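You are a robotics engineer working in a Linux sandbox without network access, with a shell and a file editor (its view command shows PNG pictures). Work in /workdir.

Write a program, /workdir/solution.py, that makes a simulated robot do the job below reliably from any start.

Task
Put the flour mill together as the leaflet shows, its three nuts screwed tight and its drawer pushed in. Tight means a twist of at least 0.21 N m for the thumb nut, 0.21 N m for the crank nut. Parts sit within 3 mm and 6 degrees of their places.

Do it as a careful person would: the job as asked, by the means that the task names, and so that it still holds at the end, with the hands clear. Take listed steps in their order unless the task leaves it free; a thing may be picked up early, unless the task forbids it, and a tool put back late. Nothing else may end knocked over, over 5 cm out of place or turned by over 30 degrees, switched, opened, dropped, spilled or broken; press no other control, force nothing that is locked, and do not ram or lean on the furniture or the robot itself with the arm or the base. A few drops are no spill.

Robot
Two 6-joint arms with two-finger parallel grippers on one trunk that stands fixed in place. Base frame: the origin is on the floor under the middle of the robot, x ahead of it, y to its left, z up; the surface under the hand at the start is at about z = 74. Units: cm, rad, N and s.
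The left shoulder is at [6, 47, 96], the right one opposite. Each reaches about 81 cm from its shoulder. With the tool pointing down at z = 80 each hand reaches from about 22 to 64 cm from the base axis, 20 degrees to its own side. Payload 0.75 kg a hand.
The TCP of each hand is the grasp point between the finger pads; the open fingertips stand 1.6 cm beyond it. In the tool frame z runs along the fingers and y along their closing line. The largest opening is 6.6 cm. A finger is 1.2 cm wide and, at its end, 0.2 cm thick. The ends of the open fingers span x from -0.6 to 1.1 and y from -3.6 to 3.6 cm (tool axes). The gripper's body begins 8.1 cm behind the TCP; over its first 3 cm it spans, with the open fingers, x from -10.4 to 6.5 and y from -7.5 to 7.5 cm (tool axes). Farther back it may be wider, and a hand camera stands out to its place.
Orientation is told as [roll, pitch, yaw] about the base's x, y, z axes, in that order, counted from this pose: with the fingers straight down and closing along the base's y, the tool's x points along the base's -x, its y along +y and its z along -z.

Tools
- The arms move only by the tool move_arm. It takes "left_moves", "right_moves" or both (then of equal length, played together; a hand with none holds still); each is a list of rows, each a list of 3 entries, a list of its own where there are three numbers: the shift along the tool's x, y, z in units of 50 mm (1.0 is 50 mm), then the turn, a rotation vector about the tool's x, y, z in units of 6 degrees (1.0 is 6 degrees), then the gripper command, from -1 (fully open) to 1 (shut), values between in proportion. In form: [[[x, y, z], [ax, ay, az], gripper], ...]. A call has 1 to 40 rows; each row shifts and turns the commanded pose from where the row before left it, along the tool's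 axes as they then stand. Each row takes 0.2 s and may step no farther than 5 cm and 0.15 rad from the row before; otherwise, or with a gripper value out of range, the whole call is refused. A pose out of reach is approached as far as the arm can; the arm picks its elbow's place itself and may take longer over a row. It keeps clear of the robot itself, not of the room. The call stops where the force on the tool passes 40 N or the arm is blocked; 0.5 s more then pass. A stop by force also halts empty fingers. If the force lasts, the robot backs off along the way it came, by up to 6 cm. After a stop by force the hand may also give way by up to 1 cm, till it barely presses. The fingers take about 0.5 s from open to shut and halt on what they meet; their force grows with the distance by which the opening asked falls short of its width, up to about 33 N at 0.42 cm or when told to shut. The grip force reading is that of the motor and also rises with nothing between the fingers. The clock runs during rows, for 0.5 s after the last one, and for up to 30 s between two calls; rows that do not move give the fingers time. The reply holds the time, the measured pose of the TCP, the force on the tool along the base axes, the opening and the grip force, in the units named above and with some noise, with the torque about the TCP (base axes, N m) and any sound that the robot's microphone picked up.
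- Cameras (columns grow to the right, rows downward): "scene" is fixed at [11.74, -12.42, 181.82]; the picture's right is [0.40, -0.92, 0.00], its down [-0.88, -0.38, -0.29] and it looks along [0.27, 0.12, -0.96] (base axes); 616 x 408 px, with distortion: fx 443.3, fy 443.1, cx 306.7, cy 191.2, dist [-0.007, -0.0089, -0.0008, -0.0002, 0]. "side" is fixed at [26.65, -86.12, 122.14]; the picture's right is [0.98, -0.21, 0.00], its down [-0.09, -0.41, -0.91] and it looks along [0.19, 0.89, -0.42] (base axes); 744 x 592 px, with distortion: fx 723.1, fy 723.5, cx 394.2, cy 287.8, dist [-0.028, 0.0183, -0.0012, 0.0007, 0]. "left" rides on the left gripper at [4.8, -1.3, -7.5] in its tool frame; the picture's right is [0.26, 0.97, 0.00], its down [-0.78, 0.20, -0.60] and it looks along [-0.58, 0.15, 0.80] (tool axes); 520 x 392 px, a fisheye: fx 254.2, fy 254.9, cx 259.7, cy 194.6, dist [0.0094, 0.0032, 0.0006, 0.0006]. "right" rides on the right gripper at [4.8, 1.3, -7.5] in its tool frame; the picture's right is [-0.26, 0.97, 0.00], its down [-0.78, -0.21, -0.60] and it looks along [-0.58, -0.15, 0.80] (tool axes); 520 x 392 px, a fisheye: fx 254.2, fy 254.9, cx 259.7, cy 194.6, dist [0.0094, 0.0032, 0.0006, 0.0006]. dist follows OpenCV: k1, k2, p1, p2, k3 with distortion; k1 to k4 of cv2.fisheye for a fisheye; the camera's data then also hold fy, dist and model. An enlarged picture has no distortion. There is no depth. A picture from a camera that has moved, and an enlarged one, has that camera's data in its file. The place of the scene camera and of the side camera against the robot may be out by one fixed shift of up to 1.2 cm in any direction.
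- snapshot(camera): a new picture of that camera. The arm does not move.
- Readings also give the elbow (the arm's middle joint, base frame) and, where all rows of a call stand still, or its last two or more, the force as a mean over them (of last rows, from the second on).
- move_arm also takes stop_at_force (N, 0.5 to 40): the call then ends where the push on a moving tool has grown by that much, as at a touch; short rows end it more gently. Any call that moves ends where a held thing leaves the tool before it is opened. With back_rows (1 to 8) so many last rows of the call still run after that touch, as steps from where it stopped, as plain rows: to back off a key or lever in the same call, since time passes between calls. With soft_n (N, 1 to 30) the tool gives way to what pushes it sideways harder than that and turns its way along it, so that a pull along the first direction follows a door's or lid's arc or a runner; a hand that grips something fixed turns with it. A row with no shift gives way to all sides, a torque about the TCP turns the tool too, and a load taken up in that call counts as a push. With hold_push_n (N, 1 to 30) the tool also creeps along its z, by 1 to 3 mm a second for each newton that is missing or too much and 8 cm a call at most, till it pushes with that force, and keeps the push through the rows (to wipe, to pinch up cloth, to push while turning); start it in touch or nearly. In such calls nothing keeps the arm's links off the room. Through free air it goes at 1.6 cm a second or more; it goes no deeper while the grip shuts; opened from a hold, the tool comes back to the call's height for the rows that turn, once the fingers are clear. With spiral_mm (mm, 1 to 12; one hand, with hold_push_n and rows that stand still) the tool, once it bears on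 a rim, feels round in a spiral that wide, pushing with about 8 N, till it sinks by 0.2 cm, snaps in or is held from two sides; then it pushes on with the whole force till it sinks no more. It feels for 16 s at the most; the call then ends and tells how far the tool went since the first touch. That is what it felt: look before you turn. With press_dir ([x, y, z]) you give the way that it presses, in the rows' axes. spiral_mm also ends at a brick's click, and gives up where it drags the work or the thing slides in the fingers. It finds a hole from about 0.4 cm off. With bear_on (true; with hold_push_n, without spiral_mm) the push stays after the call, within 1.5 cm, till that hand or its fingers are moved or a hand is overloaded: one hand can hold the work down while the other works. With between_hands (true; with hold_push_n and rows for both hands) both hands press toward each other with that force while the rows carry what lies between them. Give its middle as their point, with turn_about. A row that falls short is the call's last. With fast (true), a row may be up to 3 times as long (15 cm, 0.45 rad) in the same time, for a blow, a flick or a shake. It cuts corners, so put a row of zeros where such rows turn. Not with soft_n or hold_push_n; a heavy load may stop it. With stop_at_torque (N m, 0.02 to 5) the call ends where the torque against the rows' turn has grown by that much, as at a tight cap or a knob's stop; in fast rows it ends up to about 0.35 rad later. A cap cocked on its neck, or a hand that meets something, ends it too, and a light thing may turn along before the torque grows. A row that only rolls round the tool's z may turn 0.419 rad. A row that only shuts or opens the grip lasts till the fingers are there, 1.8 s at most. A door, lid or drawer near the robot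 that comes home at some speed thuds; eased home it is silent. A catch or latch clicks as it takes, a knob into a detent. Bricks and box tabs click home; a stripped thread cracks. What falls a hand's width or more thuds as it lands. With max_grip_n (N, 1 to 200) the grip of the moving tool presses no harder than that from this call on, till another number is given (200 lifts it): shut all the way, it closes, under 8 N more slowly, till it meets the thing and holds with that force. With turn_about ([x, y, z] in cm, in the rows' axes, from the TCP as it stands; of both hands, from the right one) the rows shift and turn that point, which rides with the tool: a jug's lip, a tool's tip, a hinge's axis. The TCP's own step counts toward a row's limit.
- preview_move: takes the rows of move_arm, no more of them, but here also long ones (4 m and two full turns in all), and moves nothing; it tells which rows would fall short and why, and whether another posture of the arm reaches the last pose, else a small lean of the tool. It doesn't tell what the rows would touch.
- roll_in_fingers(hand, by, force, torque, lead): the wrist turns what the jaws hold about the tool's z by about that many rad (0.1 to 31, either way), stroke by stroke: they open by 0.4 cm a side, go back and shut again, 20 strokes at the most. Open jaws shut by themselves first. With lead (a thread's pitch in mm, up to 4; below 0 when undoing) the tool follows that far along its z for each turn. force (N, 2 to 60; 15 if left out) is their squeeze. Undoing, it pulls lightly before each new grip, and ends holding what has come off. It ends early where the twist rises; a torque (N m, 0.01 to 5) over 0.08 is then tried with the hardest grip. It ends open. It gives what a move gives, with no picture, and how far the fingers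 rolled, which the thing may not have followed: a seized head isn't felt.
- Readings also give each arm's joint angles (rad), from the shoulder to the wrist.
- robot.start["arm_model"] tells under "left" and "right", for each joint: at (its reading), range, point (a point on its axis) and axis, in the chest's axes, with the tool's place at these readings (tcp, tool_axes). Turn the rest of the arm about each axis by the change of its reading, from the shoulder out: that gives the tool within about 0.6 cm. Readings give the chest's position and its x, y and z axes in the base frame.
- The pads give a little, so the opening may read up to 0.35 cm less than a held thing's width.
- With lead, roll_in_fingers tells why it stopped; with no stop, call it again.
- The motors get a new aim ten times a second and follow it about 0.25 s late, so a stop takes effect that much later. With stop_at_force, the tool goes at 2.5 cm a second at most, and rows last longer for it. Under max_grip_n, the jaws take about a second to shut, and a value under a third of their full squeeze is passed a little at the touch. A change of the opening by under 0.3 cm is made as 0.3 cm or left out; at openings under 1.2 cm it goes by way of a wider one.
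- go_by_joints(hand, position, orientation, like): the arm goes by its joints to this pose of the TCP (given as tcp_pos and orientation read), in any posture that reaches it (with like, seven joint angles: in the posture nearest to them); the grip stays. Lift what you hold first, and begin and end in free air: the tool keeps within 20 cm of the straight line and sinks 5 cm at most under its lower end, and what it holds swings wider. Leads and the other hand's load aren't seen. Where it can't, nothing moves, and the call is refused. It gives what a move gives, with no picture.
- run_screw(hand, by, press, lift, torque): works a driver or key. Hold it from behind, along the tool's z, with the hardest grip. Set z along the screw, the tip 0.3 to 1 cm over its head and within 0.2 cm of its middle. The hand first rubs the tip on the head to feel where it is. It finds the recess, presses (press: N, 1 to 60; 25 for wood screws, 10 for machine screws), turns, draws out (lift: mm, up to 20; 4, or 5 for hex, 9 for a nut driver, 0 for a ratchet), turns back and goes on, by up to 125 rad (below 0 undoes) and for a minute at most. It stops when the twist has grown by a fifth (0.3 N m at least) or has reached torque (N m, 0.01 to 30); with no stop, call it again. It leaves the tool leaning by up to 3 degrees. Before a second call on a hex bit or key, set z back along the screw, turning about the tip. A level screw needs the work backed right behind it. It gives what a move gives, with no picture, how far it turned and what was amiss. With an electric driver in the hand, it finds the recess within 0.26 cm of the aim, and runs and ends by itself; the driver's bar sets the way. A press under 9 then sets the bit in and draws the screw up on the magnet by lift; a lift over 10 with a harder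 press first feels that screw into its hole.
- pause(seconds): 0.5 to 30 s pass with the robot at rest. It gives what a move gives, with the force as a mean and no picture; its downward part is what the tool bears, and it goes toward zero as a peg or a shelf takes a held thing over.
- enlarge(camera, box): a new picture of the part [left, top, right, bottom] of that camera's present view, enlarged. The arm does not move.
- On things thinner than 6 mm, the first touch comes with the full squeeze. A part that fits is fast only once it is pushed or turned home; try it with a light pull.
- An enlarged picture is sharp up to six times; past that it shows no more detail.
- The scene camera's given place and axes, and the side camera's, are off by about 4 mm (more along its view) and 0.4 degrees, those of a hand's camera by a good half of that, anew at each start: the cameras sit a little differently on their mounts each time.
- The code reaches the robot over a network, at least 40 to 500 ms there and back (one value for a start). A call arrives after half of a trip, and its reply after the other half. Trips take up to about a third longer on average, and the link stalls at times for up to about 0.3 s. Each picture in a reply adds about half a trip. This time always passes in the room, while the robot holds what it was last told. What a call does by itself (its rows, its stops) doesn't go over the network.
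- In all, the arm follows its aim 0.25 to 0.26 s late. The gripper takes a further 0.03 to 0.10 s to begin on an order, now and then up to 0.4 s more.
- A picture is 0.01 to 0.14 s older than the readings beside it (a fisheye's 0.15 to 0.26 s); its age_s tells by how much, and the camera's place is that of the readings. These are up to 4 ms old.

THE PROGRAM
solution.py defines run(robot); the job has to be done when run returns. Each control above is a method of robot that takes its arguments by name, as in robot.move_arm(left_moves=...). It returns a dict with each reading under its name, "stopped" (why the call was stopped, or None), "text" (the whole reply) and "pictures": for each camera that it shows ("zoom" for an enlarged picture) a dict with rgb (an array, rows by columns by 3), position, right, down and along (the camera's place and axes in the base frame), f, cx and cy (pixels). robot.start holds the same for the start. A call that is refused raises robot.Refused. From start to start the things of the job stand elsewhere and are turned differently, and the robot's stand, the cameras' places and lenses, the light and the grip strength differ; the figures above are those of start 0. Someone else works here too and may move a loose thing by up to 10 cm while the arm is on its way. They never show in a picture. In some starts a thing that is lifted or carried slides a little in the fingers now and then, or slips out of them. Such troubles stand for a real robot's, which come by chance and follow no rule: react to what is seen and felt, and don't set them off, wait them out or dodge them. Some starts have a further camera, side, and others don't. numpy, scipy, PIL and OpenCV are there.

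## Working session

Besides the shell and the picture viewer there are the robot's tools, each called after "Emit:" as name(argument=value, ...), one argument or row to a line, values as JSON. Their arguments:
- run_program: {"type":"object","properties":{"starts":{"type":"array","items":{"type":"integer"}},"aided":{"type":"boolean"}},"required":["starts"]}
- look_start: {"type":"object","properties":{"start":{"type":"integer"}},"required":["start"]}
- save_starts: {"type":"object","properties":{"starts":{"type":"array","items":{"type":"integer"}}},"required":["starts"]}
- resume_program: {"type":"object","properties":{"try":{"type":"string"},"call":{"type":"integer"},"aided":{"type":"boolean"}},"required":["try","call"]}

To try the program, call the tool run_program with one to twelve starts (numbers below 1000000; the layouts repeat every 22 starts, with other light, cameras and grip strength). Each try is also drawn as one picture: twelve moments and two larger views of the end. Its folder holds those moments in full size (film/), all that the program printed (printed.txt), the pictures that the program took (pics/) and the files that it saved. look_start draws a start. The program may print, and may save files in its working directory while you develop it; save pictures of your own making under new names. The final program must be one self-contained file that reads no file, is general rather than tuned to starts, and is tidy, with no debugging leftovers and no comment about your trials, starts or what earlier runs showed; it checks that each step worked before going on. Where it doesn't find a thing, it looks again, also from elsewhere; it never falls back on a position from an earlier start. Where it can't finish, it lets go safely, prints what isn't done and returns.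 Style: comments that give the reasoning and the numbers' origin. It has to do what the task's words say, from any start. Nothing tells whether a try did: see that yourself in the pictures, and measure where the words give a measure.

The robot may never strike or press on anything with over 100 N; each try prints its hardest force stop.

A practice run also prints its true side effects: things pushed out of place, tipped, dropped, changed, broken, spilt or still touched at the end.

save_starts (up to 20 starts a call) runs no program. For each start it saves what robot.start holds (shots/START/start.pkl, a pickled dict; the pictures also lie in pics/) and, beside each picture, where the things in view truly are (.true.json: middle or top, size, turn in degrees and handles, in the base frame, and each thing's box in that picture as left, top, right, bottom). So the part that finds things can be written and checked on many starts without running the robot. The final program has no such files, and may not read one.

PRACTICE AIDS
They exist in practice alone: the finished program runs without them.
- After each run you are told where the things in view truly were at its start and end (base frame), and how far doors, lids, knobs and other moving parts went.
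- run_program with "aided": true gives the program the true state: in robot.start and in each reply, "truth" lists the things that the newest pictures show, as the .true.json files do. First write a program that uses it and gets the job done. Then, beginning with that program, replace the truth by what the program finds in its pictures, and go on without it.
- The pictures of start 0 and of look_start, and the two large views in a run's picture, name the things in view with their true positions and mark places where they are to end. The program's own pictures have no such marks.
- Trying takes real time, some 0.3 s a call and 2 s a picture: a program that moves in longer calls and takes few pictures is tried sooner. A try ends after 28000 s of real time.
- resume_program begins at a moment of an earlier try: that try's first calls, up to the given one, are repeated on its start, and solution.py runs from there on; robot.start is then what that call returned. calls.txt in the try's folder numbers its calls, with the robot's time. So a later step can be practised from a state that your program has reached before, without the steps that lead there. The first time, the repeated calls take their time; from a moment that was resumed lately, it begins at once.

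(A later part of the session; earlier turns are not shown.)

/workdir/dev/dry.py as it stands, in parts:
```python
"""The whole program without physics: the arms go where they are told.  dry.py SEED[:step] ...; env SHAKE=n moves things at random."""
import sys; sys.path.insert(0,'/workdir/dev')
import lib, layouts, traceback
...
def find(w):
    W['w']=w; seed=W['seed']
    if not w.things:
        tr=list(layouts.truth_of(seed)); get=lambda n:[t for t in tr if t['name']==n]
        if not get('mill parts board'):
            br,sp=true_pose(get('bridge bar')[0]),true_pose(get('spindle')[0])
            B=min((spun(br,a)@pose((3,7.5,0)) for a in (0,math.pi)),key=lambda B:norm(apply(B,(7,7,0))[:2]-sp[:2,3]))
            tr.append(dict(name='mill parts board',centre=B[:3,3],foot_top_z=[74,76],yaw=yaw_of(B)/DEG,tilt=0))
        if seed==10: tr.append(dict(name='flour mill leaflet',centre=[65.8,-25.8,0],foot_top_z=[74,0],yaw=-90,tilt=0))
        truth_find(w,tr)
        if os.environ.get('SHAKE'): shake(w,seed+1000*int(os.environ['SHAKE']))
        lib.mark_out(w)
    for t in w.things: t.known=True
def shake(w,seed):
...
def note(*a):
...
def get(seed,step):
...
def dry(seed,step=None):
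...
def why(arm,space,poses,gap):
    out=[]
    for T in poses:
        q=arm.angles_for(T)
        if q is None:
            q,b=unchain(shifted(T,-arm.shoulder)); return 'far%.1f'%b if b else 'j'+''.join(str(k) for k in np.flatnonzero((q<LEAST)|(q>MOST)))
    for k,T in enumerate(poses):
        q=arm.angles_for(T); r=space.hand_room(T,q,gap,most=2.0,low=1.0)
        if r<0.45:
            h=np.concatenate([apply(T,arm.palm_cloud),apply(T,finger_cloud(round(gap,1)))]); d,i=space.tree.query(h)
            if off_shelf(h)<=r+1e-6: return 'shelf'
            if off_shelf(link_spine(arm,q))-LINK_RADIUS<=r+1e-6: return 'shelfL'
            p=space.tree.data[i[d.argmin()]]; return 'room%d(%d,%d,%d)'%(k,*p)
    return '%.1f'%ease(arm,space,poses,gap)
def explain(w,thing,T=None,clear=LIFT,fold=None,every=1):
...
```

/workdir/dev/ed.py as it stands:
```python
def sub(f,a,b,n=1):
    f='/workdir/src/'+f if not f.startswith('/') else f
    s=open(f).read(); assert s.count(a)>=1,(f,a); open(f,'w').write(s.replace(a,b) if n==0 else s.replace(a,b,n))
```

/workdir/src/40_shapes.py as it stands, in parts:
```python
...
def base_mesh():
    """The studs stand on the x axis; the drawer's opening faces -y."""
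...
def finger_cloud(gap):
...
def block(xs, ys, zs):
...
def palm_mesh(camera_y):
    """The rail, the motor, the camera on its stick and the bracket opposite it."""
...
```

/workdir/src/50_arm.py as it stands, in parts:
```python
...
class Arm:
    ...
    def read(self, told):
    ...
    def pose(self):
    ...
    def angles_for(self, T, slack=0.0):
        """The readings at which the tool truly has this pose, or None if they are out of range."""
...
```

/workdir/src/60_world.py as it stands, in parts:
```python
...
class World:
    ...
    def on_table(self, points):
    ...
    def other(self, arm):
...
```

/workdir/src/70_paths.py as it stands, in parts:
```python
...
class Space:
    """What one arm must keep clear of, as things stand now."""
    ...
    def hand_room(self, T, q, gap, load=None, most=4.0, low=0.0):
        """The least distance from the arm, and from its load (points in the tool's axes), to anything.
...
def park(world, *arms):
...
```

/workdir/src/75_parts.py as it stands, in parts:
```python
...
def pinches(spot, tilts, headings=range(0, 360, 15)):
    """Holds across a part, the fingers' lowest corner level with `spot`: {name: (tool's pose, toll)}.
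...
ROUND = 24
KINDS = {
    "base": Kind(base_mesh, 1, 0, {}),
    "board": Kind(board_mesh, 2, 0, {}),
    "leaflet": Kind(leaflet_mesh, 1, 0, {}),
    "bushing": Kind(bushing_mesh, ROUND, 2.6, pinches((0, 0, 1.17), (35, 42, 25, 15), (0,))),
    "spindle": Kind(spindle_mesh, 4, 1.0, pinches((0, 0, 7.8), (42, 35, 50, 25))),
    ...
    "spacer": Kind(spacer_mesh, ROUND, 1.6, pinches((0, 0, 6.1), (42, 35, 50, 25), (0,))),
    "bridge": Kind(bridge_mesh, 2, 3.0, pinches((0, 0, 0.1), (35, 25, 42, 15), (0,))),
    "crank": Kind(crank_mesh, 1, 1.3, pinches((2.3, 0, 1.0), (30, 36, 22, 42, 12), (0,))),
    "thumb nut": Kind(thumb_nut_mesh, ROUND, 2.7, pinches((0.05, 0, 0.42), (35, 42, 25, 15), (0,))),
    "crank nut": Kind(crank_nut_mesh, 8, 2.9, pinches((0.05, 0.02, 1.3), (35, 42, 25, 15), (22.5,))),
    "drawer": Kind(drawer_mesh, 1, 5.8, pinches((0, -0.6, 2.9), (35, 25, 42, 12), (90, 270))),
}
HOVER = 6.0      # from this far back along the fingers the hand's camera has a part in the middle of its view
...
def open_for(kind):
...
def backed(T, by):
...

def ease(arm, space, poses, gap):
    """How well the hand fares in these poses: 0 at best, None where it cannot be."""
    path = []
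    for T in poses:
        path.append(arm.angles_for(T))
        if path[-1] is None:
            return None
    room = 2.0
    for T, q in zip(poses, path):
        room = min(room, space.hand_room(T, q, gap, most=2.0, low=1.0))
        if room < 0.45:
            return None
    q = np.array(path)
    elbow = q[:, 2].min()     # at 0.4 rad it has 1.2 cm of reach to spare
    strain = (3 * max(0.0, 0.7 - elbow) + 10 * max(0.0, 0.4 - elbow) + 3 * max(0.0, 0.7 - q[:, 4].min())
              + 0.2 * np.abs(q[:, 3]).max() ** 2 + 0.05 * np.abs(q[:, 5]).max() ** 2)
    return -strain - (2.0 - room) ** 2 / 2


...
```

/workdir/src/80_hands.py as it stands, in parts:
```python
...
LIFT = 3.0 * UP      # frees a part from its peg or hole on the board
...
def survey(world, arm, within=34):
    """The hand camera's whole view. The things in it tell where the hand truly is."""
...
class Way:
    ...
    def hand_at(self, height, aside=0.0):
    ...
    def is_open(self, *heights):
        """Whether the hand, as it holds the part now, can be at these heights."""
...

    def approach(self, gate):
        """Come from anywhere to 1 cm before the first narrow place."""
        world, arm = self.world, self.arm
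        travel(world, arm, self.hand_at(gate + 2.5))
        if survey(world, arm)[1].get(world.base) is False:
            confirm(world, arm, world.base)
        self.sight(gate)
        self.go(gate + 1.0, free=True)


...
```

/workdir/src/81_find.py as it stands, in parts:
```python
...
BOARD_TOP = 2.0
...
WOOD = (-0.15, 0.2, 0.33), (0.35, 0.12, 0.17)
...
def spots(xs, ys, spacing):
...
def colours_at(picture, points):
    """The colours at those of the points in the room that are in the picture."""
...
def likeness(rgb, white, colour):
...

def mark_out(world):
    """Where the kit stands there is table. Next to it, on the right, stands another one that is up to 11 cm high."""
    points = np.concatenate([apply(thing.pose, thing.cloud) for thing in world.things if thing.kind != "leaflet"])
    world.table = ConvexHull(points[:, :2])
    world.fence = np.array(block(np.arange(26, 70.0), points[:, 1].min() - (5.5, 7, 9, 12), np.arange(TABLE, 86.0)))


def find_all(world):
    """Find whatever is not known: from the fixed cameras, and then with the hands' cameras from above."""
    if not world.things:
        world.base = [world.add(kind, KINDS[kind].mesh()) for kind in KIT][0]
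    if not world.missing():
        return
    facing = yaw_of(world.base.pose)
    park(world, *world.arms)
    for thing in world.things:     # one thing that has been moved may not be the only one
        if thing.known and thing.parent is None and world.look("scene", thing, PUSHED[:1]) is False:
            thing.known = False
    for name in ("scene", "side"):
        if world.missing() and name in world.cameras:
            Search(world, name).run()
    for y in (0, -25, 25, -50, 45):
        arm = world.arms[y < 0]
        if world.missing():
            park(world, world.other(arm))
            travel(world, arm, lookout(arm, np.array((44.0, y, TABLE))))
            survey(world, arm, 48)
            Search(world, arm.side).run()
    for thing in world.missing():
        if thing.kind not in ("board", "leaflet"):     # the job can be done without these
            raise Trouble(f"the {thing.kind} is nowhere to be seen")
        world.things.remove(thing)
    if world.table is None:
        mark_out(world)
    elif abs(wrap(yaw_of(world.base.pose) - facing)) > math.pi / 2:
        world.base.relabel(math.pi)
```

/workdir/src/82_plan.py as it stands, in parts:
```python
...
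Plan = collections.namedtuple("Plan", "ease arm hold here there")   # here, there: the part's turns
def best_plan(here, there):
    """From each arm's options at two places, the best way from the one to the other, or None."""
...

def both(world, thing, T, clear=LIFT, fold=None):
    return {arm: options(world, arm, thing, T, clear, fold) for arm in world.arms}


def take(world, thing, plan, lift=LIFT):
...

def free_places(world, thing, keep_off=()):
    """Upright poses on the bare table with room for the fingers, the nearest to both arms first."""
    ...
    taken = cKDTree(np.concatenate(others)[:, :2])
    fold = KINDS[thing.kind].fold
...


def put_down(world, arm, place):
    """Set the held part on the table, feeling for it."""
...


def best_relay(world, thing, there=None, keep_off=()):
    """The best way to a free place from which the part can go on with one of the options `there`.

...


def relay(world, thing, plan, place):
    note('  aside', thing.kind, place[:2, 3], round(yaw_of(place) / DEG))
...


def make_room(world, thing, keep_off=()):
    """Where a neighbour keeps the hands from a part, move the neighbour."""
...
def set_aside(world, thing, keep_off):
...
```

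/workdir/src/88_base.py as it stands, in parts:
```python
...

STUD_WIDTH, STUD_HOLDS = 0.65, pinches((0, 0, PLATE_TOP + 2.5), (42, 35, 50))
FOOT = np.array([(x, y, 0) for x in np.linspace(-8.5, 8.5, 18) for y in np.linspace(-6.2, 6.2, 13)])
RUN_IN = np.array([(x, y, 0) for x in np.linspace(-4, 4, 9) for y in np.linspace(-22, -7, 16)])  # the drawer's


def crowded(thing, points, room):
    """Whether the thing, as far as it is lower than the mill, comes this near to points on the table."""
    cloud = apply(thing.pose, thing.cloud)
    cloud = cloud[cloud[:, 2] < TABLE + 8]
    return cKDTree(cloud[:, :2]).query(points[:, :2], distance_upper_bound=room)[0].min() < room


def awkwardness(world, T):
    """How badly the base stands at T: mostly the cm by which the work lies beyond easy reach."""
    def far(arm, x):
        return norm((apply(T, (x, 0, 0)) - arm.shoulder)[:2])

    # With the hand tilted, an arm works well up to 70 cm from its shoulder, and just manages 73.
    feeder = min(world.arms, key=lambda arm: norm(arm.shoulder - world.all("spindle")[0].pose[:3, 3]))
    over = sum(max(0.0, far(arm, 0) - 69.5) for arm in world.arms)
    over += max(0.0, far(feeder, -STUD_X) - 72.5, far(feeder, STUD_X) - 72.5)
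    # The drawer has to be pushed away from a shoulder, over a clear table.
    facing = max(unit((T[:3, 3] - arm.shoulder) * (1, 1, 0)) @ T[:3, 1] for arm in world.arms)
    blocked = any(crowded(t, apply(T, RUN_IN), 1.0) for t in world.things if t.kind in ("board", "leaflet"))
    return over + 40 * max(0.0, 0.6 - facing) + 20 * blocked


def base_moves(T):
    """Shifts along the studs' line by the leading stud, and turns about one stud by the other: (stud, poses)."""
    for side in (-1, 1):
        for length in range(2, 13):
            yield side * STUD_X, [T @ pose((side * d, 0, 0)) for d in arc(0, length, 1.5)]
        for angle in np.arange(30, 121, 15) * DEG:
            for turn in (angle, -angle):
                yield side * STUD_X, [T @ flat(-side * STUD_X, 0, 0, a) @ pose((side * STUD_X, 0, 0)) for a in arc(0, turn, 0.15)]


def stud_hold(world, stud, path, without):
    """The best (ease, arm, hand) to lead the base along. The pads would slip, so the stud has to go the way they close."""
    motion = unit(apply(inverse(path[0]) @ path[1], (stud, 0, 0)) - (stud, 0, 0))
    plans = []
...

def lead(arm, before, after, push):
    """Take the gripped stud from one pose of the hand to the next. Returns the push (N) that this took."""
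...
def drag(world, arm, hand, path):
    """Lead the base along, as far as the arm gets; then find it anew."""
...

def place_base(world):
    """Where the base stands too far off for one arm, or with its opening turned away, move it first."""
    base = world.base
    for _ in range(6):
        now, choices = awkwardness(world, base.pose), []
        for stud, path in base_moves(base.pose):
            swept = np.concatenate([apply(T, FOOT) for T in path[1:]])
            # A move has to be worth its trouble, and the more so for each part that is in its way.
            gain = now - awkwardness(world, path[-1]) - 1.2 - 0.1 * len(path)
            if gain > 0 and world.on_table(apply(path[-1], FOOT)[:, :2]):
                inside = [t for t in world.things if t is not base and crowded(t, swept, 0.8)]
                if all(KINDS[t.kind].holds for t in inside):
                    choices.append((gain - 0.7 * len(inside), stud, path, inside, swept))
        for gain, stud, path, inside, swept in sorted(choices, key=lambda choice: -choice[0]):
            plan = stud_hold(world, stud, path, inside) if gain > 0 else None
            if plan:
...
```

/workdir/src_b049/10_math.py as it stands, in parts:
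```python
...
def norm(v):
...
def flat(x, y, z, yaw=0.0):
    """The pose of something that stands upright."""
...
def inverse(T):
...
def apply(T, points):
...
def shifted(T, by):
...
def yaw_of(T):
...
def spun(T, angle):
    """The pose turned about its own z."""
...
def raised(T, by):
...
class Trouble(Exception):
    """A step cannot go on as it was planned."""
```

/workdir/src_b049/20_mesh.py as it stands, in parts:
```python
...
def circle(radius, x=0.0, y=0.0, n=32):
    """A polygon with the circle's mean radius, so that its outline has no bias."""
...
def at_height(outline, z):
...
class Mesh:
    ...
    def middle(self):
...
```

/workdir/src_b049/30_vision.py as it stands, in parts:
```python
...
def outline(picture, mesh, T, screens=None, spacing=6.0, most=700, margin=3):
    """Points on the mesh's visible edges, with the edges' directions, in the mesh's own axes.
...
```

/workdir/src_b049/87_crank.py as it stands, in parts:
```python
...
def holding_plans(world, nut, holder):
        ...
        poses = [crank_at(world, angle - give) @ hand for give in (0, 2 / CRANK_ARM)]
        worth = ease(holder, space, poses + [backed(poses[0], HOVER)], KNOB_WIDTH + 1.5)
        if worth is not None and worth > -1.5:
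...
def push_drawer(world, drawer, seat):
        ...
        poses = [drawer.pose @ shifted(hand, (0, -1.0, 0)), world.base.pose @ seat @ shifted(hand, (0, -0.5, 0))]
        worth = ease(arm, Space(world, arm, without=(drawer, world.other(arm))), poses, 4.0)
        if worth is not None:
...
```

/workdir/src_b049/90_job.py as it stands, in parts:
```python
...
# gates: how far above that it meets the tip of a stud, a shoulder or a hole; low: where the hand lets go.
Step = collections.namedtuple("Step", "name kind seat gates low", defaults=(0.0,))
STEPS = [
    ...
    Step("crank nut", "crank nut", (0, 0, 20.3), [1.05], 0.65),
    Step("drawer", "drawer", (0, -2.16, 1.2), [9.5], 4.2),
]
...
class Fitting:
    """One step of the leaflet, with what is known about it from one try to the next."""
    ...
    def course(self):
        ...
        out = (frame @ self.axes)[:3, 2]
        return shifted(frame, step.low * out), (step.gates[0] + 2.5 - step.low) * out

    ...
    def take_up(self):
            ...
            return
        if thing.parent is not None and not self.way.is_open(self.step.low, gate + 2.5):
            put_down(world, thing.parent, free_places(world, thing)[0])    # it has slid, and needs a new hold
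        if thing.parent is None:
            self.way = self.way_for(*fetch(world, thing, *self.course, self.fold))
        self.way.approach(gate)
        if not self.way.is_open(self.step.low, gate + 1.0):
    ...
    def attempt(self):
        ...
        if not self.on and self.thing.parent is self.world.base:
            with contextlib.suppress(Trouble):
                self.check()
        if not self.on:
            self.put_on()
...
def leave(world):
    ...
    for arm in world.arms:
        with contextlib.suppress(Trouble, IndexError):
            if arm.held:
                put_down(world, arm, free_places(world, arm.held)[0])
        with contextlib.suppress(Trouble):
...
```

View /workdir/pics/m.png

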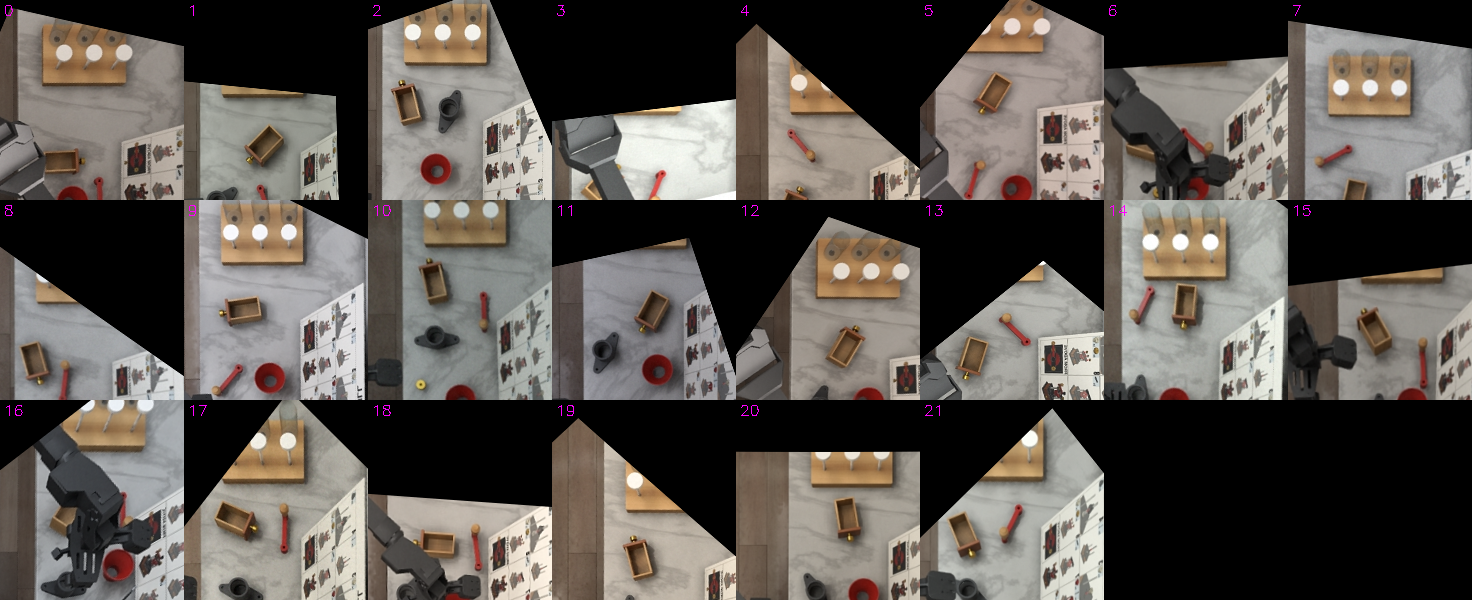

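```bash
cd /workdir; cat > /tmp/e3.py <<'EOF'
import sys; sys.path.insert(0,'/workdir/dev')
from ed import sub
s=open('/workdir/src/75_parts.py').read()
a=s.index('def ease(')
s=s[:a]+'''def posture(arm, poses):
    """The angles for these poses and their comfort, 0 at best; None if one is out of reach."""
    if max(norm(backed(T, LINKS[2])[:3, 3] - arm.shoulder) for T in poses) > LINKS[:2].sum() + 2:
        return None
    path = []
    for T in poses:
        path.append(arm.angles_for(T))
        if path[-1] is None:
            return None
    q = np.array(path)
    elbow = q[:, 2].min()     # at 0.4 rad it has 1.2 cm of reach to spare
    return -(3 * max(0.0, 0.7 - elbow) + 10 * max(0.0, 0.4 - elbow) + 3 * max(0.0, 0.7 - q[:, 4].min())
             + 0.2 * np.abs(q[:, 3]).max() ** 2 + 0.05 * np.abs(q[:, 5]).max() ** 2), path


def ease(space, poses, gap, found=None):
    """How well the hand fares in these poses: 0 at best, None where it cannot be."""
    found = found or posture(space.arm, poses)
    if not found:
        return None
    room = 2.0
    for T, q in zip(poses, found[1]):
        room = min(room, space.hand_room(T, q, gap, most=2.0, low=1.0))
        if room < 0.45:
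            return None
    return found[0] - (2.0 - room) ** 2 / 2


def clear_of(mesh, hands, gap):
    """Those of the holds at which the hand is clear of the rest of the part."""
    own = cKDTree(mesh.cloud(0.3))
    palm = np.concatenate([palm_mesh(side).cloud(0.8) for side in (1.3, -1.3)])
    return [name for name, (hand, _) in hands.items()
            if all(own.query(apply(hand, cloud), distance_upper_bound=1)[0].min() > room
                   for cloud, room in ((finger_cloud(gap), 0.25), (palm, 0.6)))]


@functools.lru_cache(None)
def holds(kind):
    return clear_of(KINDS[kind].mesh(), KINDS[kind].holds, open_for(kind))


def turns(fold):
    return [k * 2 * math.pi / fold for k in range(fold)]


def options(space, kind, T, clear, fold=None, among=None):
    """For each hold, the best ease of it where the part has the pose T, and the part's turn for that.

    The hand has to come and go along its fingers, and to carry the part along the shift `clear`.
    """
    found = {}
    for hold in holds(kind) if among is None else among:
        (grip, toll), ways = KINDS[kind].holds[hold], []
        for turn in turns(fold or KINDS[kind].fold):
            hand = spun(T, turn) @ grip
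            poses = [shifted(hand, clear), hand, backed(hand, HOVER), backed(hand, HOVER / 2), shifted(hand, clear / 2)]
            angles = posture(space.arm, poses)
            if angles:
                ways.append((angles, poses, turn))
        for angles, poses, turn in sorted(ways, key=lambda way: -way[0][0]):
            if hold in found and found[hold][0] >= angles[0] - toll:     # the rest cannot be better
                break
            worth = ease(space, poses, open_for(kind), angles)
            if worth is not None:
                found[hold] = max(found.get(hold, (-np.inf,)), (worth - toll, turn))
    return found
'''
s=s.replace('pinches((0, 0, 0.1), (35, 25, 42, 15), (0,))','pinches((0, 0, 0.1), (35, 25, 42, 15, 47), (0,))')
s=s.replace('pinches((2.3, 0, 1.0), (30, 36, 22, 42, 12), (0,))','pinches((2.3, 0, 1.0), (30, 36, 22, 42, 12, 0), (0, 180))')
s=s.replace('pinches((0, -0.6, 2.9), (35, 25, 42, 12), (90, 270))','pinches((0, -0.6, 2.9), (35, 30, 25, 42, 12, 0), (90, 270))')
open('/workdir/src/75_parts.py','w').write(s)
for f in ('85_nuts.py','87_crank.py'):
    t=open('/workdir/src/'+f).read()
    t=t.replace('ease(arm, space,','ease(space,').replace('ease(holder, space,','ease(space,').replace('ease(arm, Space(','ease(Space(')
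    open('/workdir/src/'+f,'w').write(t)

s=open('/workdir/src/82_plan.py').read()
s=s.replace('''def both(world, thing, T, clear=LIFT, fold=None):
    return {arm: options(world, arm, thing, T, clear, fold) for arm in world.arms}
''','''def spaces(world, *without):
    """Each arm's space once the other arm is parked."""
    return {arm: Space(world, arm, (world.other(arm), *without)) for arm in world.arms}


def both(world, thing, T, clear=LIFT, fold=None, without=()):
    return {arm: options(space, thing.kind, T, clear, fold) for arm, space in spaces(world, thing, *without).items()}
''')
a=s.index('def free_places'); b=s.index('def put_down')
s=s[:a]+'''def free_places(world, thing, near, keep_off=()):
    """Upright poses on the bare table with room for the fingers, the nearest to a spot first."""
    others = [apply(t.pose, t.cloud) for t in world.things if t.known and t is not thing] + list(keep_off)
    taken = cKDTree(np.concatenate([*others, world.fence])[:, :2])
    fold = KINDS[thing.kind].fold
    for spot in sorted(itertools.product(np.arange(28, 58, 3.0), np.arange(-51, 43, 3.0)), key=lambda spot: math.dist(spot, near[:2])):
        for yaw in [0.0] if fold == ROUND else np.arange(0, 360 / fold, 22.5) * DEG:
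            T = flat(*spot, TABLE, yaw) @ pose(-thing.mesh.middle * (1, 1, 0))
            points = apply(T, thing.cloud[::4])[:, :2]
            if world.on_table(points) and taken.query(points, distance_upper_bound=3)[0].min() > 2.0:
                yield T


'''+s[b:]
a=s.index('def best_relay'); b=s.index('def relay')
s=s[:a]+'''def best_relay(world, thing, near, there=None, keep_off=()):
    """The best way to a free place near a spot, from which the part can go on with one of the options `there`.

    Returns (the ease of the worse half, the first half's plan, the place), or None.
    """
    here, room, found = both(world, thing, thing.pose), spaces(world, thing), []

    def plan_via(place, end):
        return {arm: options(room[arm], thing.kind, place, LIFT, among=end[arm]) for arm in world.arms}

    for place in free_places(world, thing, near, keep_off) if any(here.values()) else ():
        second = best_plan(plan_via(place, there), there) if there else Plan(0.0, *[None] * 4)
        first = second and best_plan(here, plan_via(place, here))
        if first:
            found.append((first.ease + second.ease, min(first.ease, second.ease), first, place))
            if len(found) >= (8 if max(choice[1] for choice in found) > -2 else 30):
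                break
    return max(found, key=lambda choice: choice[0])[1:] if found else None


'''+s[b:]
a=s.index('def make_room')
s=s[:a]+'''def set_aside(world, thing, keep_off, depth=2):
    """Get a part out of the way, toward the nearer end of the table; or else a neighbour that hems it in."""
    x, y, _ = thing.pose[:3, 3]
    found = best_relay(world, thing, (x, y + math.copysign(12, y - world.base.pose[1, 3])), keep_off=keep_off)
    relay(world, thing, *found[1:]) if found else make_room(world, thing, keep_off, depth)


def make_room(world, thing, keep_off=(), depth=2):
    """Where its neighbours keep the hands from a part, move the nearest of them."""
    own = cKDTree(apply(thing.pose, thing.cloud))
    around = [at_height(circle(r, *apply(thing.pose, thing.mesh.middle)[:2]), TABLE) for r in range(2, 13, 2)]
    loose = [t for t in world.things if t is not thing and t.parent is None and KINDS[t.kind].holds]
    near = sorted(loose, key=lambda t: own.query(apply(t.pose, t.cloud))[0].min())[:3]

    def count(*without):
        return sum(map(len, both(world, thing, thing.pose, without=without).values()))
    now = count()
    for others in [[t] for t in near] + [near[:2], near] if depth else ():
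        if count(*others) > now:
            return set_aside(world, others[0], [*around, *keep_off], depth - 1)
    raise Trouble(f"no hand can get at the {thing.kind}")


MIDDLE = (36, 0)     # both arms reach this spot with room to turn the hand


def fetch(world, thing, goal, clear, fold=None):
    """Pick the part up in a hold that also suits its goal. Returns the arm, and the part's turn there.

    A part that lies the wrong way, or by the wrong arm, is first set down elsewhere.
    """
    there = both(world, thing, goal, clear, fold)
    if not any(there.values()):
        raise Trouble(f"no hand can reach the {thing.kind}'s place")
    for count in range(6):
        plan = best_plan(both(world, thing, thing.pose), there)
        found = None if plan and (plan.ease > -3 or count > 1) else best_relay(world, thing, MIDDLE, there)
        if plan and (not found or found[0] < plan.ease + 1):
            take(world, thing, plan)
            return plan.arm, plan.there
        if not found and count % 2 == 0:     # it may take two relays
            found = best_relay(world, thing, MIDDLE, keep_off=[apply(thing.pose, thing.cloud)])
        relay(world, thing, *found[1:]) if found else make_room(world, thing)
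    raise Trouble(f"no hand can take the {thing.kind} to its place")


def lay_by(world, arm):
    """Set the held part down at the nearest place that the hand can get to as it holds it."""
    thing, space = arm.held, Space(world, arm)
    for place in free_places(world, thing, MIDDLE):
        for turn in turns(KINDS[thing.kind].fold):
            hand = spun(place, turn) @ inverse(thing.local)
            if (ease(space, [hand, backed(hand, 3.0), raised(hand, 2.0)], open_for(thing.kind)) or -9) > -1.5:
                return put_down(world, arm, spun(place, turn))
    raise Trouble(f"there is no place to set the {thing.kind} down")
'''
open('/workdir/src/82_plan.py','w').write(s)
sub('90_job.py','put_down(world, thing.parent, free_places(world, thing)[0])    # it has slid, and needs a new hold','lay_by(world, thing.parent)    # it has slid, and needs a new hold')
sub('90_job.py','''        with contextlib.suppress(Trouble, IndexError):
            if arm.held:
                put_down(world, arm, free_places(world, arm.held)[0])''','''        with contextlib.suppress(Trouble):
            if arm.held:
                lay_by(world, arm)''')
# lead-in
sub('90_job.py','''Step = collections.namedtuple("Step", "name kind seat gates low", defaults=(0.0,))''','''# lead: how far before the first gate its way begins; the drawer's is short, or the hand would meet the shelf.
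Step = collections.namedtuple("Step", "name kind seat gates low lead", defaults=(0.0, 2.5))''')
sub('90_job.py','[9.5], 4.2),','[9.5], 4.2, 1.2),')
sub('90_job.py','(step.gates[0] + 2.5 - step.low) * out','(step.gates[0] + step.lead - step.low) * out')
sub('90_job.py','is_open(self.step.low, gate + 2.5)','is_open(self.step.low, gate + self.step.lead)')
sub('90_job.py','self.way.approach(gate)','self.way.approach(gate, self.step.lead)')
sub('80_hands.py','def approach(self, gate):','def approach(self, gate, lead):')
sub('80_hands.py','self.hand_at(gate + 2.5)','self.hand_at(gate + lead)')

# fence
s=open('/workdir/src/81_find.py').read()
a=s.index('def mark_out'); b=s.index('def find_all')
s=s[:a]+'''def mark_out(world):
    """Where the kit stands there is table. To the right of it stands another kit, on a board like ours."""
    points = np.concatenate([apply(thing.pose, thing.cloud) for thing in world.things if thing.kind != "leaflet"])
    world.table = ConvexHull(points[:, :2])
    right, last = world.arms[1], points[:, 1].min()
    park(world, right)
    picture, _ = survey(world, right, 48)
    white = np.median(colours_at(picture, spots((32, 56), (-45, -15), 1.0)), 0)
    rows = np.arange(last - 0.5, last - 25, -0.5)
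    wood = [(likeness(colours_at(picture, spots((30, 66), (y, y), 0.5) + BOARD_TOP * UP), white, WOOD) > 0.15).sum() > 16
            for y in rows]
    edge = next((y for k, y in enumerate(rows) if sum(wood[k:k + 3]) == 3), last - 4)
    note('  fence', round(last, 1), round(edge, 1))
    fence_off(world, edge)


def fence_off(world, edge):
    """What stands on that board is up to 11 cm high, and begins 3 cm behind its edge."""
    xs = np.arange(26, 70.0)
    world.fence = np.array(block(xs, edge - np.arange(3.0), TABLE + np.arange(3.0))
                           + block(xs, edge - (2.5, 4, 6, 9), TABLE + np.arange(12.0)))


'''+s[b:]
s=s.replace('edge - (2.5, 4, 6, 9)','edge - np.array([2.5, 4, 6, 9])')
open('/workdir/src/81_find.py','w').write(s)

# base
s=open('/workdir/src/88_base.py').read()
a=s.index('STUD_WIDTH, STUD_HOLDS'); b=s.index('def lead(')
s=s[:a]+'''STUD_WIDTH, STUD_HOLDS = 0.65, pinches((0, 0, PLATE_TOP + 2.5), (42, 35, 50))
FOOT = np.array(block(np.linspace(-8.5, 8.5, 18), np.linspace(-6.2, 6.2, 13), (0,)))
RUN_IN = np.array(block((-4, 0, 4), np.linspace(-22, -7, 6), (0,)))     # the drawer's
# The steps that leave the wrist the least choice: where it may be, in the base's axes, and how far
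# from a shoulder that may lie (cm, seen from above) with the elbow still bent by half a radian.
WRISTS = [([(0, 14.9, 0), (0, -14.9, 0)], 55.8),      # housing
          ([(14.6, 0, 0), (-14.6, 0, 0)], 55.8),      # bridge
          ([(STUD_X, 0, 0)], 70.0), ([(-STUD_X, 0, 0)], 70.0),     # spacers, from any side
          ([(0, -20, 0)], 57.0)]                      # drawer


def footprint(thing):
    """The thing seen from above, as far as it is lower than the base's top."""
    cloud = apply(thing.pose, thing.cloud)
    return cKDTree(cloud[cloud[:, 2] < TABLE + 8, :2])


def crowds(outline, points, room):
    return outline.query(points[:, :2], distance_upper_bound=room)[0].min() < room


def awkwardness(world, T, fixtures):
    """How badly the base stands at T: mostly the cm by which the work lies beyond easy reach."""
    shoulders = np.array([arm.shoulder[:2] for arm in world.arms])

    def far(points):
        return np.linalg.norm(apply(T, points)[:, None, :2] - shoulders, axis=2)

    over = sum(max(0.0, far(points).min() - most) for points, most in WRISTS)
    over += np.maximum(far([(0, 0, 0)]) - 69.5, 0).sum()     # the crank's nut takes both hands
    over += 2 * max(0.0, SHELF_X + 1 - apply(T, (0, -24.3, 0))[0])     # the hand's camera, as it brings the drawer
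    return over + 20 * any(crowds(outline, apply(T, RUN_IN), 1.5) for outline in fixtures)


@functools.lru_cache(None)
def base_moves():
    """The moves in the base's own axes: (poses, the holds that can lead it so).

    One stud is led at a set angle to the studs' line; the other follows like a bicycle's rear wheel.
    The pads would slip, so the stud has to go the way they close.
    """
    moves = []
    for side in (-1, 1):
        hands = {name: (shifted(hand, (side * STUD_X, 0, 0)), toll) for name, (hand, toll) in STUD_HOLDS.items()}
        hands = [hands[name] for name in clear_of(base_mesh(), hands, 4.0)]
        for steer in np.arange(-120, 121, 30) * DEG:
            motion = side * np.array([math.cos(steer), math.sin(steer), 0])
            stud = pose((side * STUD_X, 0, 0))
            step = stud @ flat(*1.5 * motion, 1.5 * math.sin(steer) / (2 * STUD_X)) @ inverse(stud)
            fit = [(hand, toll + 8 * (1 - abs(hand[:3, 1] @ motion))) for hand, toll in hands if abs(hand[:3, 1] @ motion) > 0.85]
            moves += [([np.linalg.matrix_power(step, k) for k in range(count + 1)], fit) for count in (2, 3, 4, 5, 6, 8, 10)]
    return moves


def stud_hold(room, path, hands):
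    """The best (ease, arm, hand) to lead the base along, or None."""
    plans = []
    for space, (hand, toll) in itertools.product(room.values(), hands):
        worth = ease(space, [backed(path[-1] @ hand, 3.0), backed(path[0] @ hand, HOVER)] + [T @ hand for T in path], 4.0)
        if worth is not None and worth > -2.5:
            plans.append((worth - toll, space.arm, hand))
    return max(plans, key=lambda plan: plan[0], default=None)


def next_move(world):
    """The first of the one or two moves that help most for their trouble: (path, holds, the parts in the way), or None."""
    base, moves = world.base, base_moves()
    loose = {t: footprint(t) for t in world.things if KINDS[t.kind].holds and t.pose[2, 3] < TABLE + 0.2}
    fixtures = [footprint(t) for t in world.things if t.kind in ("board", "leaflet")]
    room, now = spaces(world, base, *loose), awkwardness(world, base.pose, fixtures)

    def toll(k):
        return 0.8 + 0.05 * len(moves[k][0])

    @functools.lru_cache(None)
    def end(chain):
        return end(chain[:-1]) @ moves[chain[-1]][0][-1] if chain else base.pose

    @functools.lru_cache(None)
    def in_the_way(chain):
        """The parts that the last move of the chain would meet; None if it cannot be made."""
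        path = [end(chain[:-1]) @ T for T in moves[chain[-1]][0]]
        swept = np.concatenate([apply(T, FOOT) for T in path[1:]])
        if world.on_table(swept[:, :2]) and not any(crowds(outline, swept, 0.8) for outline in fixtures):
            if stud_hold(room, path, moves[chain[-1]][1]):
                return frozenset(t for t, outline in loose.items() if crowds(outline, swept, 0.8))
        return None

    firsts = [(k,) for k in range(len(moves)) if now > 1.0 and in_the_way((k,)) is not None]
    chains = firsts + [first + (k,) for first in firsts for k in range(len(moves))]
    best = now, None
    for cost, chain in sorted((awkwardness(world, end(chain), fixtures) + sum(map(toll, chain)), chain) for chain in chains):
        if cost < best[0] and in_the_way(chain) is not None:
            best = min(best, (cost + 0.4 * len(in_the_way(chain[:1]) | in_the_way(chain)), chain), key=lambda pair: pair[0])
    if best[1] is None:
        return None
    note('base move', round(now, 1), round(best[0], 1), *[np.r_[end(best[1][:k + 1])[:2, 3], yaw_of(end(best[1][:k + 1])) / DEG] for k in range(len(best[1]))], [t.kind for t in in_the_way(best[1][:1])])
    poses, hands = moves[best[1][0]]
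    keep_off = [apply(end(best[1][:k]) @ T, FOOT) for k, move in enumerate(best[1]) for T in moves[move][0]]
    return [base.pose @ T for T in poses], hands, in_the_way(best[1][:1]), keep_off


'''+s[b:]
a=s.index('def place_base')
s=s[:a]+'''def place_base(world):
    """Where the base stands too far off for one arm, or with its opening turned away, move it first."""
    for _ in range(5):
        move = next_move(world)
        if not move:
            return
        path, hands, in_the_way, keep_off = move
        for thing in sorted(in_the_way, key=lambda thing: -thing.mesh.middle[2]):
            while crowds(footprint(thing), np.concatenate(keep_off), 0.8):
                set_aside(world, thing, keep_off)
        plan = stud_hold(spaces(world, world.base), path, hands)
        if not plan:
            raise Trouble("no hand can get at the base's studs")
        drag(world, *plan[1:], path)
'''
open('/workdir/src/88_base.py','w').write(s)
sub('/workdir/dev/dry.py','        lib.mark_out(w)\n','''        points=np.concatenate([apply(t.pose,t.cloud) for t in w.things if t.kind!='leaflet']); w.table=ConvexHull(points[:,:2])
        lib.fence_off(w,min(points[:,1].min()-1,[-59,-56,-65,-51,-51,-69,-65,-50,-54,-65,-71,-71,-56,-61,-62,-60,-70,-60,-56,-52,-59,-61][seed%22]))
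''')
sub('/workdir/dev/dry.py',"ease(arm,space,poses,gap)","ease(space,poses,gap)")
EOF
python3 /tmp/e3.py; export OMP_NUM_THREADS=1; (BASE=1 python3 dev/dry.py 10 11 12 15 0 1 2 3 4 6 7 > logs/dryA.txt 2>&1 &); BASE=1 timeout 550 python3 dev/dry.py 16 19 20 5 8 9 13 14 17 18 21 > logs/dryB.txt 2>&1; sleep 5; cat logs/dry[AB].txt | grep -v 'take\|clock\|put tog' | cut -c1-140
```

```text
=== layout 10
   base move 37.7 2.6 [44. -5. 62.] [ 44. -10.  22.] ['thumb nut'] (9s)
     aside thumb nut [ 34. -21.] 0 (2s)
   base move 27.8 1.2 [ 44. -10.  22.] [] (7s)
=== layout 11
   base move 4.8 1.5 [ 49.  -7. -75.] ['thumb nut'] (11s)
     aside thumb nut [37.  0.] 0 (1s)
=== layout 12
   base move 4.1 1.0 [ 54.   3. -67.] [] (10s)
=== layout 15
   base move 2.0 1.0 [ 53.   2. -75.] [] (8s)
=== layout 16
   base move 6.6 2.9 [ 49. -13. -74.] [  46.  -10. -107.] ['thumb nut'] (14s)
     aside thumb nut [37. -3.] 0 (1s)
   base move 4.6 1.5 [  46.  -10. -107.] ['thumb nut'] (8s)
     aside thumb nut [40.  9.] 0 (1s)
=== layout 19
   base move 8.0 1.6 [  53.    4. -115.] ['hopper'] (7s)
     aside hopper [ 52. -21.] 0 (0s)
=== layout 20
=== layout 5
   base move 1.9 1.0 [ 46. -10. -77.] [] (13s)
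=== layout 8
=== layout 9
=== layout 13
=== layout 14
=== layout 17
=== layout 18
=== layout 21
```

```bash
cd /workdir; export OMP_NUM_THREADS=1; pkill -f dry.py; cat > dev/drysum.sh <<'EOF'
for f in "$@"; do grep -E '===|base move|aside|Stopped|put together|Error|Traceback|take.* -[2-9]\.[0-9]* ' $f | cut -c1-100 | sed 's/^ *//; s/Not done.*//; s/The mill is put together./OK/; s/  */ /g' | tr '\n' ';' | sed 's/===/\n/g'; done; echo
EOF
(python3 dev/dry.py 10 11 12 15 0 1 2 3 4 6 7 > logs/dryA.txt 2>&1 &); timeout 575 python3 dev/dry.py 16 19 20 5 8 9 13 14 17 18 21 > logs/dryB.txt 2>&1; sh dev/drysum.sh logs/dry[AB].txt
```

```text
 layout 10;base move 37.7 2.6 [44. -5. 62.] [ 44. -10. 22.] ['thumb nut'] (9s);aside thumb nut [ 34. -21.] 0 (2s);base move 27.8 1.2 [ 44. -10. 22.] [] (7s);take burr left (330, 48) -2.7 180 90 (2s);take spacer left (0, 50) -2.55 0 270 (1s);aside bridge [43. 3.] 0 (7s);OK;
 layout 11;base move 4.8 1.5 [ 49. -7. -75.] ['thumb nut'] (12s);aside thumb nut [37. 0.] 0 (2s);aside bushing [34. 9.] 0 (5s);take spindle left (210, 42) -2.51 270 180 (3s);aside burr [ 40. -12.] 0 (7s);aside housing [ 40. -30.] 0 (20s);take housing right (90, 42) -2.27 180 0 (1s);aside spacer [ 37. -12.] 0 (2s);take bridge left (0, 47) -2.57 0 0 (0s);take drawer right (90, 30) -2.49 0 0 (0s);OK;
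 layout 12;base move 4.1 1.0 [ 54. 3. -67.] [] (10s);take bushing left (0, 42) -2.05 0 75 (1s);take burr left (225, 48) -2.99 270 270 (2s);aside housing [ 46. -12.] 0 (17s);take housing right (270, 48) -2.88 180 180 (1s);aside spacer [43. -9.] 0 (1s);take thumb nut right (0, 35) -2.44 270 105 (1s);aside crank [35. 0.] 0 (1s);take crank right (0, 0) -4.53 0 0 (0s);take drawer right (90, 30) -2.1 0 0 (0s);OK;
 layout 15;base move 2.0 1.0 [ 53. 2. -75.] [] (11s);take burr left (45, 48) -2.44 90 90 (2s);aside housing [ 46. -21.] 45 (21s);take housing right (270, 48) -2.33 180 180 (1s);aside spacer [ 40. -12.] 0 (1s);aside crank [40. -7.] -90 (1s);take crank left (0, 36) -2.0 0 90 (1s);take drawer right (90, 35) -2.01 0 0 (0s);OK;
 layout 0;take housing left (270, 42) -2.11 0 180 (2s);take spacer left (0, 50) -2.75 165 75 (1s);OK;
 layout 1;aside housing [34. 12.] 112 (5s);aside crank [37. -3.] 135 (1s);OK;
 layout 2;take bushing left (0, 42) -2.2 150 75 (1s);aside burr [34. 3.] 45 (9s);take housing right (270, 42) -2.23 0 180 (1s);aside spacer [37. 6.] 0 (2s);take bridge left (0, 47) -2.71 0 0 (0s);aside thumb nut [37. 6.] 0 (2s);OK;
 layout 3;aside housing [ 34. -12.] 68 (6s);aside crank [37. -3.] 135 (1s);take drawer right (90, 35) -2.38 0 0 (0s);OK;
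 layout 4;base move 2.9 1.0 [ 50. 6. -105.] [] (13s);take housing left (90, 42) -2.56 0 0 (2s);aside crank [34. 5.] -90 (1s);aside drawer [ 37. -12.] -135 (5s);take drawer left (90, 30) -2.08 0 0 (3s);OK;
 layout 6;take housing right (90, 42) -2.13 0 0 (2s);aside spacer [37. -6.] 0 (2s);take bridge left (0, 47) -3.0 0 0 (0s);aside drawer [31. -3.] 158 (1s);OK;
 layout 7;aside housing [34. 0.] 68 (5s);take housing left (270, 42) -2.51 0 180 (2s);aside crank [39. -5.] 112 (1s);aside drawer [34. -3.] -112 (2s);OK;
 layout 16;base move 6.6 2.9 [ 49. -13. -74.] [ 46. -10. -107.] ['thumb nut'] (14s);aside thumb nut [37. -3.] 0 (1s);base move 4.6 1.5 [ 46. -10. -107.] ['thumb nut'] (8s);aside thumb nut [40. 9.] 0 (1s);take bushing left (0, 42) -2.03 105 75 (1s);aside burr [40. 3.] 0 (51s);aside spacer [43. 6.] 0 (2s);Stopped: no hand can get at the bridge. ;
 layout 19;base move 8.0 1.6 [ 53. 4. -115.] ['hopper'] (18s);aside hopper [ 52. -21.] 0 (0s);aside housing [ 43. -12.] 45 (4s);take housing left (90, 42) -2.84 0 0 (2s);aside bridge [ 40. -12.] 112 (2s);take bridge right (0, 42) -2.25 180 180 (3s);aside drawer [43. -9.] -135 (3s);take drawer left (90, 30) -2.39 0 0 (2s);OK;
 layout 20;aside housing [ 55. -15.] 68 (7s);aside hopper [ 49. -36.] 0 (5s);aside housing [ 43. -21.] 112 (7s);aside crank [43. 6.] -135 (4s);aside housing [ 40. -12.] 68 (4s);take housing left (270, 48) -2.27 0 180 (1s);aside spacer [43. -9.] 0 (2s);take bridge left (0, 47) -2.85 0 0 (0s);aside crank [35. -4.] -22 (1s);OK;
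 layout 5;base move 1.9 1.0 [ 46. -10. -77.] [] (15s);aside bushing [28. 0.] 0 (5s);aside housing [ 43. -42.] 45 (21s);take housing right (270, 42) -2.41 0 180 (2s);aside spacer [34. -9.] 0 (2s);take bridge left (0, 47) -2.9 0 0 (0s);aside thumb nut [34. -3.] 0 (3s);take drawer right (90, 35) -3.37 0 0 (4s);OK;
 layout 8;take housing right (90, 42) -2.15 180 0 (1s);OK;
 layout 9;take burr left (210, 48) -2.66 270 0 (2s);aside housing [34. -3.] 68 (13s);aside spacer [37. -3.] 0 (2s);take bridge left (0, 42) -2.2 180 0 (0s);aside drawer [31. -0.] -67 (1s);OK;
 layout 13;aside housing [34. 3.] 68 (10s);aside spacer [37. -3.] 0 (2s);OK;
 layout 14;take burr left (120, 42) -2.02 0 90 (2s);aside housing [ 31. -21.] 90 (5s);aside spacer [37. 12.] 0 (2s);take crank right (180, 22) -2.0 0 90 (0s);OK;
 layout 17;aside spacer [37. -9.] 0 (2s);OK;
 layout 18;aside housing [ 34. -21.] 45 (6s);aside spacer [37. -3.] 0 (2s);
```

```bash
cd /workdir; export OMP_NUM_THREADS=1; cat > /tmp/x.py <<'EOF'
import sys; sys.path.insert(0,'/workdir/dev')
from dry import *
w=get(16,'bridge'); f=Fitting(w,STEPS[7]); explain(w,w.all('bridge')[0]); explain(w,w.all('bridge')[0],*f.course)
for t in w.things: print(t.kind,t.pose[:3,3],round(yaw_of(t.pose)/DEG))
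print(w.table.points[w.table.vertices].round(0).tolist())
print(holds('crank'),holds('bridge'),holds('drawer'))
EOF
python3 /tmp/x.py; grep -A45 'layout 16' logs/dryB.txt | cut -c1-100 | tail -32
```

```text
left bridge [46.9 14.5 76.7] -70 (0, 35)/0:-1.1 (0, 35)/180:far1.9 (0, 25)/0:-0.6 (0, 25)/180:j1 (0, 42)/0:-1.3 (0, 15)/0:-0.1 (0, 15)/180:-0.9 (0, 47)/0:-1.3
right bridge [46.9 14.5 76.7] -70
left bridge [45.84 -9.84 90.36] -107 (0, 47)/0:far1.5
right bridge [45.84 -9.84 90.36] -107 (0, 35)/180:-0.1 (0, 25)/180:-0.1 (0, 42)/180:-0.5 (0, 15)/0:far0.3 (0, 15)/180:-0.1 (0, 47)/180:-0.7
base [45.84 -9.84 74.  ] -107
drawer [ 39.4 -50.7  74. ] 33
bushing [51.9 22.7 76. ] -70
spindle [45.84 -9.84 79.85] 39
bridge [46.9 14.5 76.7] -70
crank [ 55.01 -55.29  74.  ] 89
thumb nut [40.  9. 74.] 90
thumb nut [37. -3. 74.] -105
crank nut [51.4  3.4 76. ] 110
board [54.97 14.25 74.  ] -70
leaflet [ 67.7 -33.6  74. ] -90
[[56.0, -56.0], [69.0, 6.0], [69.0, 7.0], [61.0, 29.0], [61.0, 30.0], [61.0, 30.0], [60.0, 30.0], [41.0, 22.0], [41.0, 22.0], [40.0, 22.0], [31.0, -29.0], [31.0, -29.0], [34.0, -47.0], [34.0, -48.0], [38.0, -55.0], [39.0, -56.0], [42.0, -56.0], [55.0, -56.0], [55.0, -56.0], [55.0, -56.0], [56.0, -56.0], [56.0, -56.0], [56.0, -56.0], [56.0, -56.0]]
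[(0, 30), (0, 36), (0, 22), (0, 42), (0, 12), (0, 0), (180, 22), (180, 12), (180, 0)] [(0, 35), (0, 25), (0, 42), (0, 15), (0, 47)] [(90, 35), (90, 30), (90, 25), (90, 42), (90, 12), (90, 0), (270, 35), (270, 30), (270, 25), (270, 42), (270, 12), (270, 0)]
     take burr right (120, 35) -1.65 180 180 (2s)
   burr housing (1s)
     take housing right (270, 42) -1.95 180 180 (1s)
   first spacer (1s)
     aside spacer [43.  6.] 0 (2s)
     take spacer left (0, 42) -0.56 105 30 (0s)
     take spacer right (0, 42) -0.81 345 240 (0s)
   second spacer (2s)
     take spacer left (0, 42) -1.15 330 75 (0s)
   hopper (0s)
     take hopper right (-90, 0) -0.35 30 90 (1s)
   bridge (1s)
Stopped: no hand can get at the bridge. Not done: bridge, upper bushing, first thumb nut, second thu
clock 474
=== layout 19
   base move 8.0 1.6 [  53.    4. -115.] ['hopper'] (18s)
     aside hopper [ 52. -21.] 0 (0s)
     take hopper right (90, 0) -0.18 30 120 (0s)
   lower bushing (1s)
     take bushing left (0, 35) -1.09 45 90 (1s)
   spindle (1s)
     take spindle left (120, 42) -0.41 0 0 (2s)
   cone burr (2s)
     take burr left (195, 35) -1.1 180 270 (1s)
   burr housing (1s)
     aside housing [ 43. -12.] 45 (4s)
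     take housing right (240, 35) -0.99 0 180 (0s)
     take housing left (90, 42) -2.84 0 0 (2s)
   first spacer (1s)
     take spacer left (0, 42) -1.14 135 90 (0s)
   second spacer (1s)
     take spacer left (0, 42) -0.65 135 45 (0s)
```

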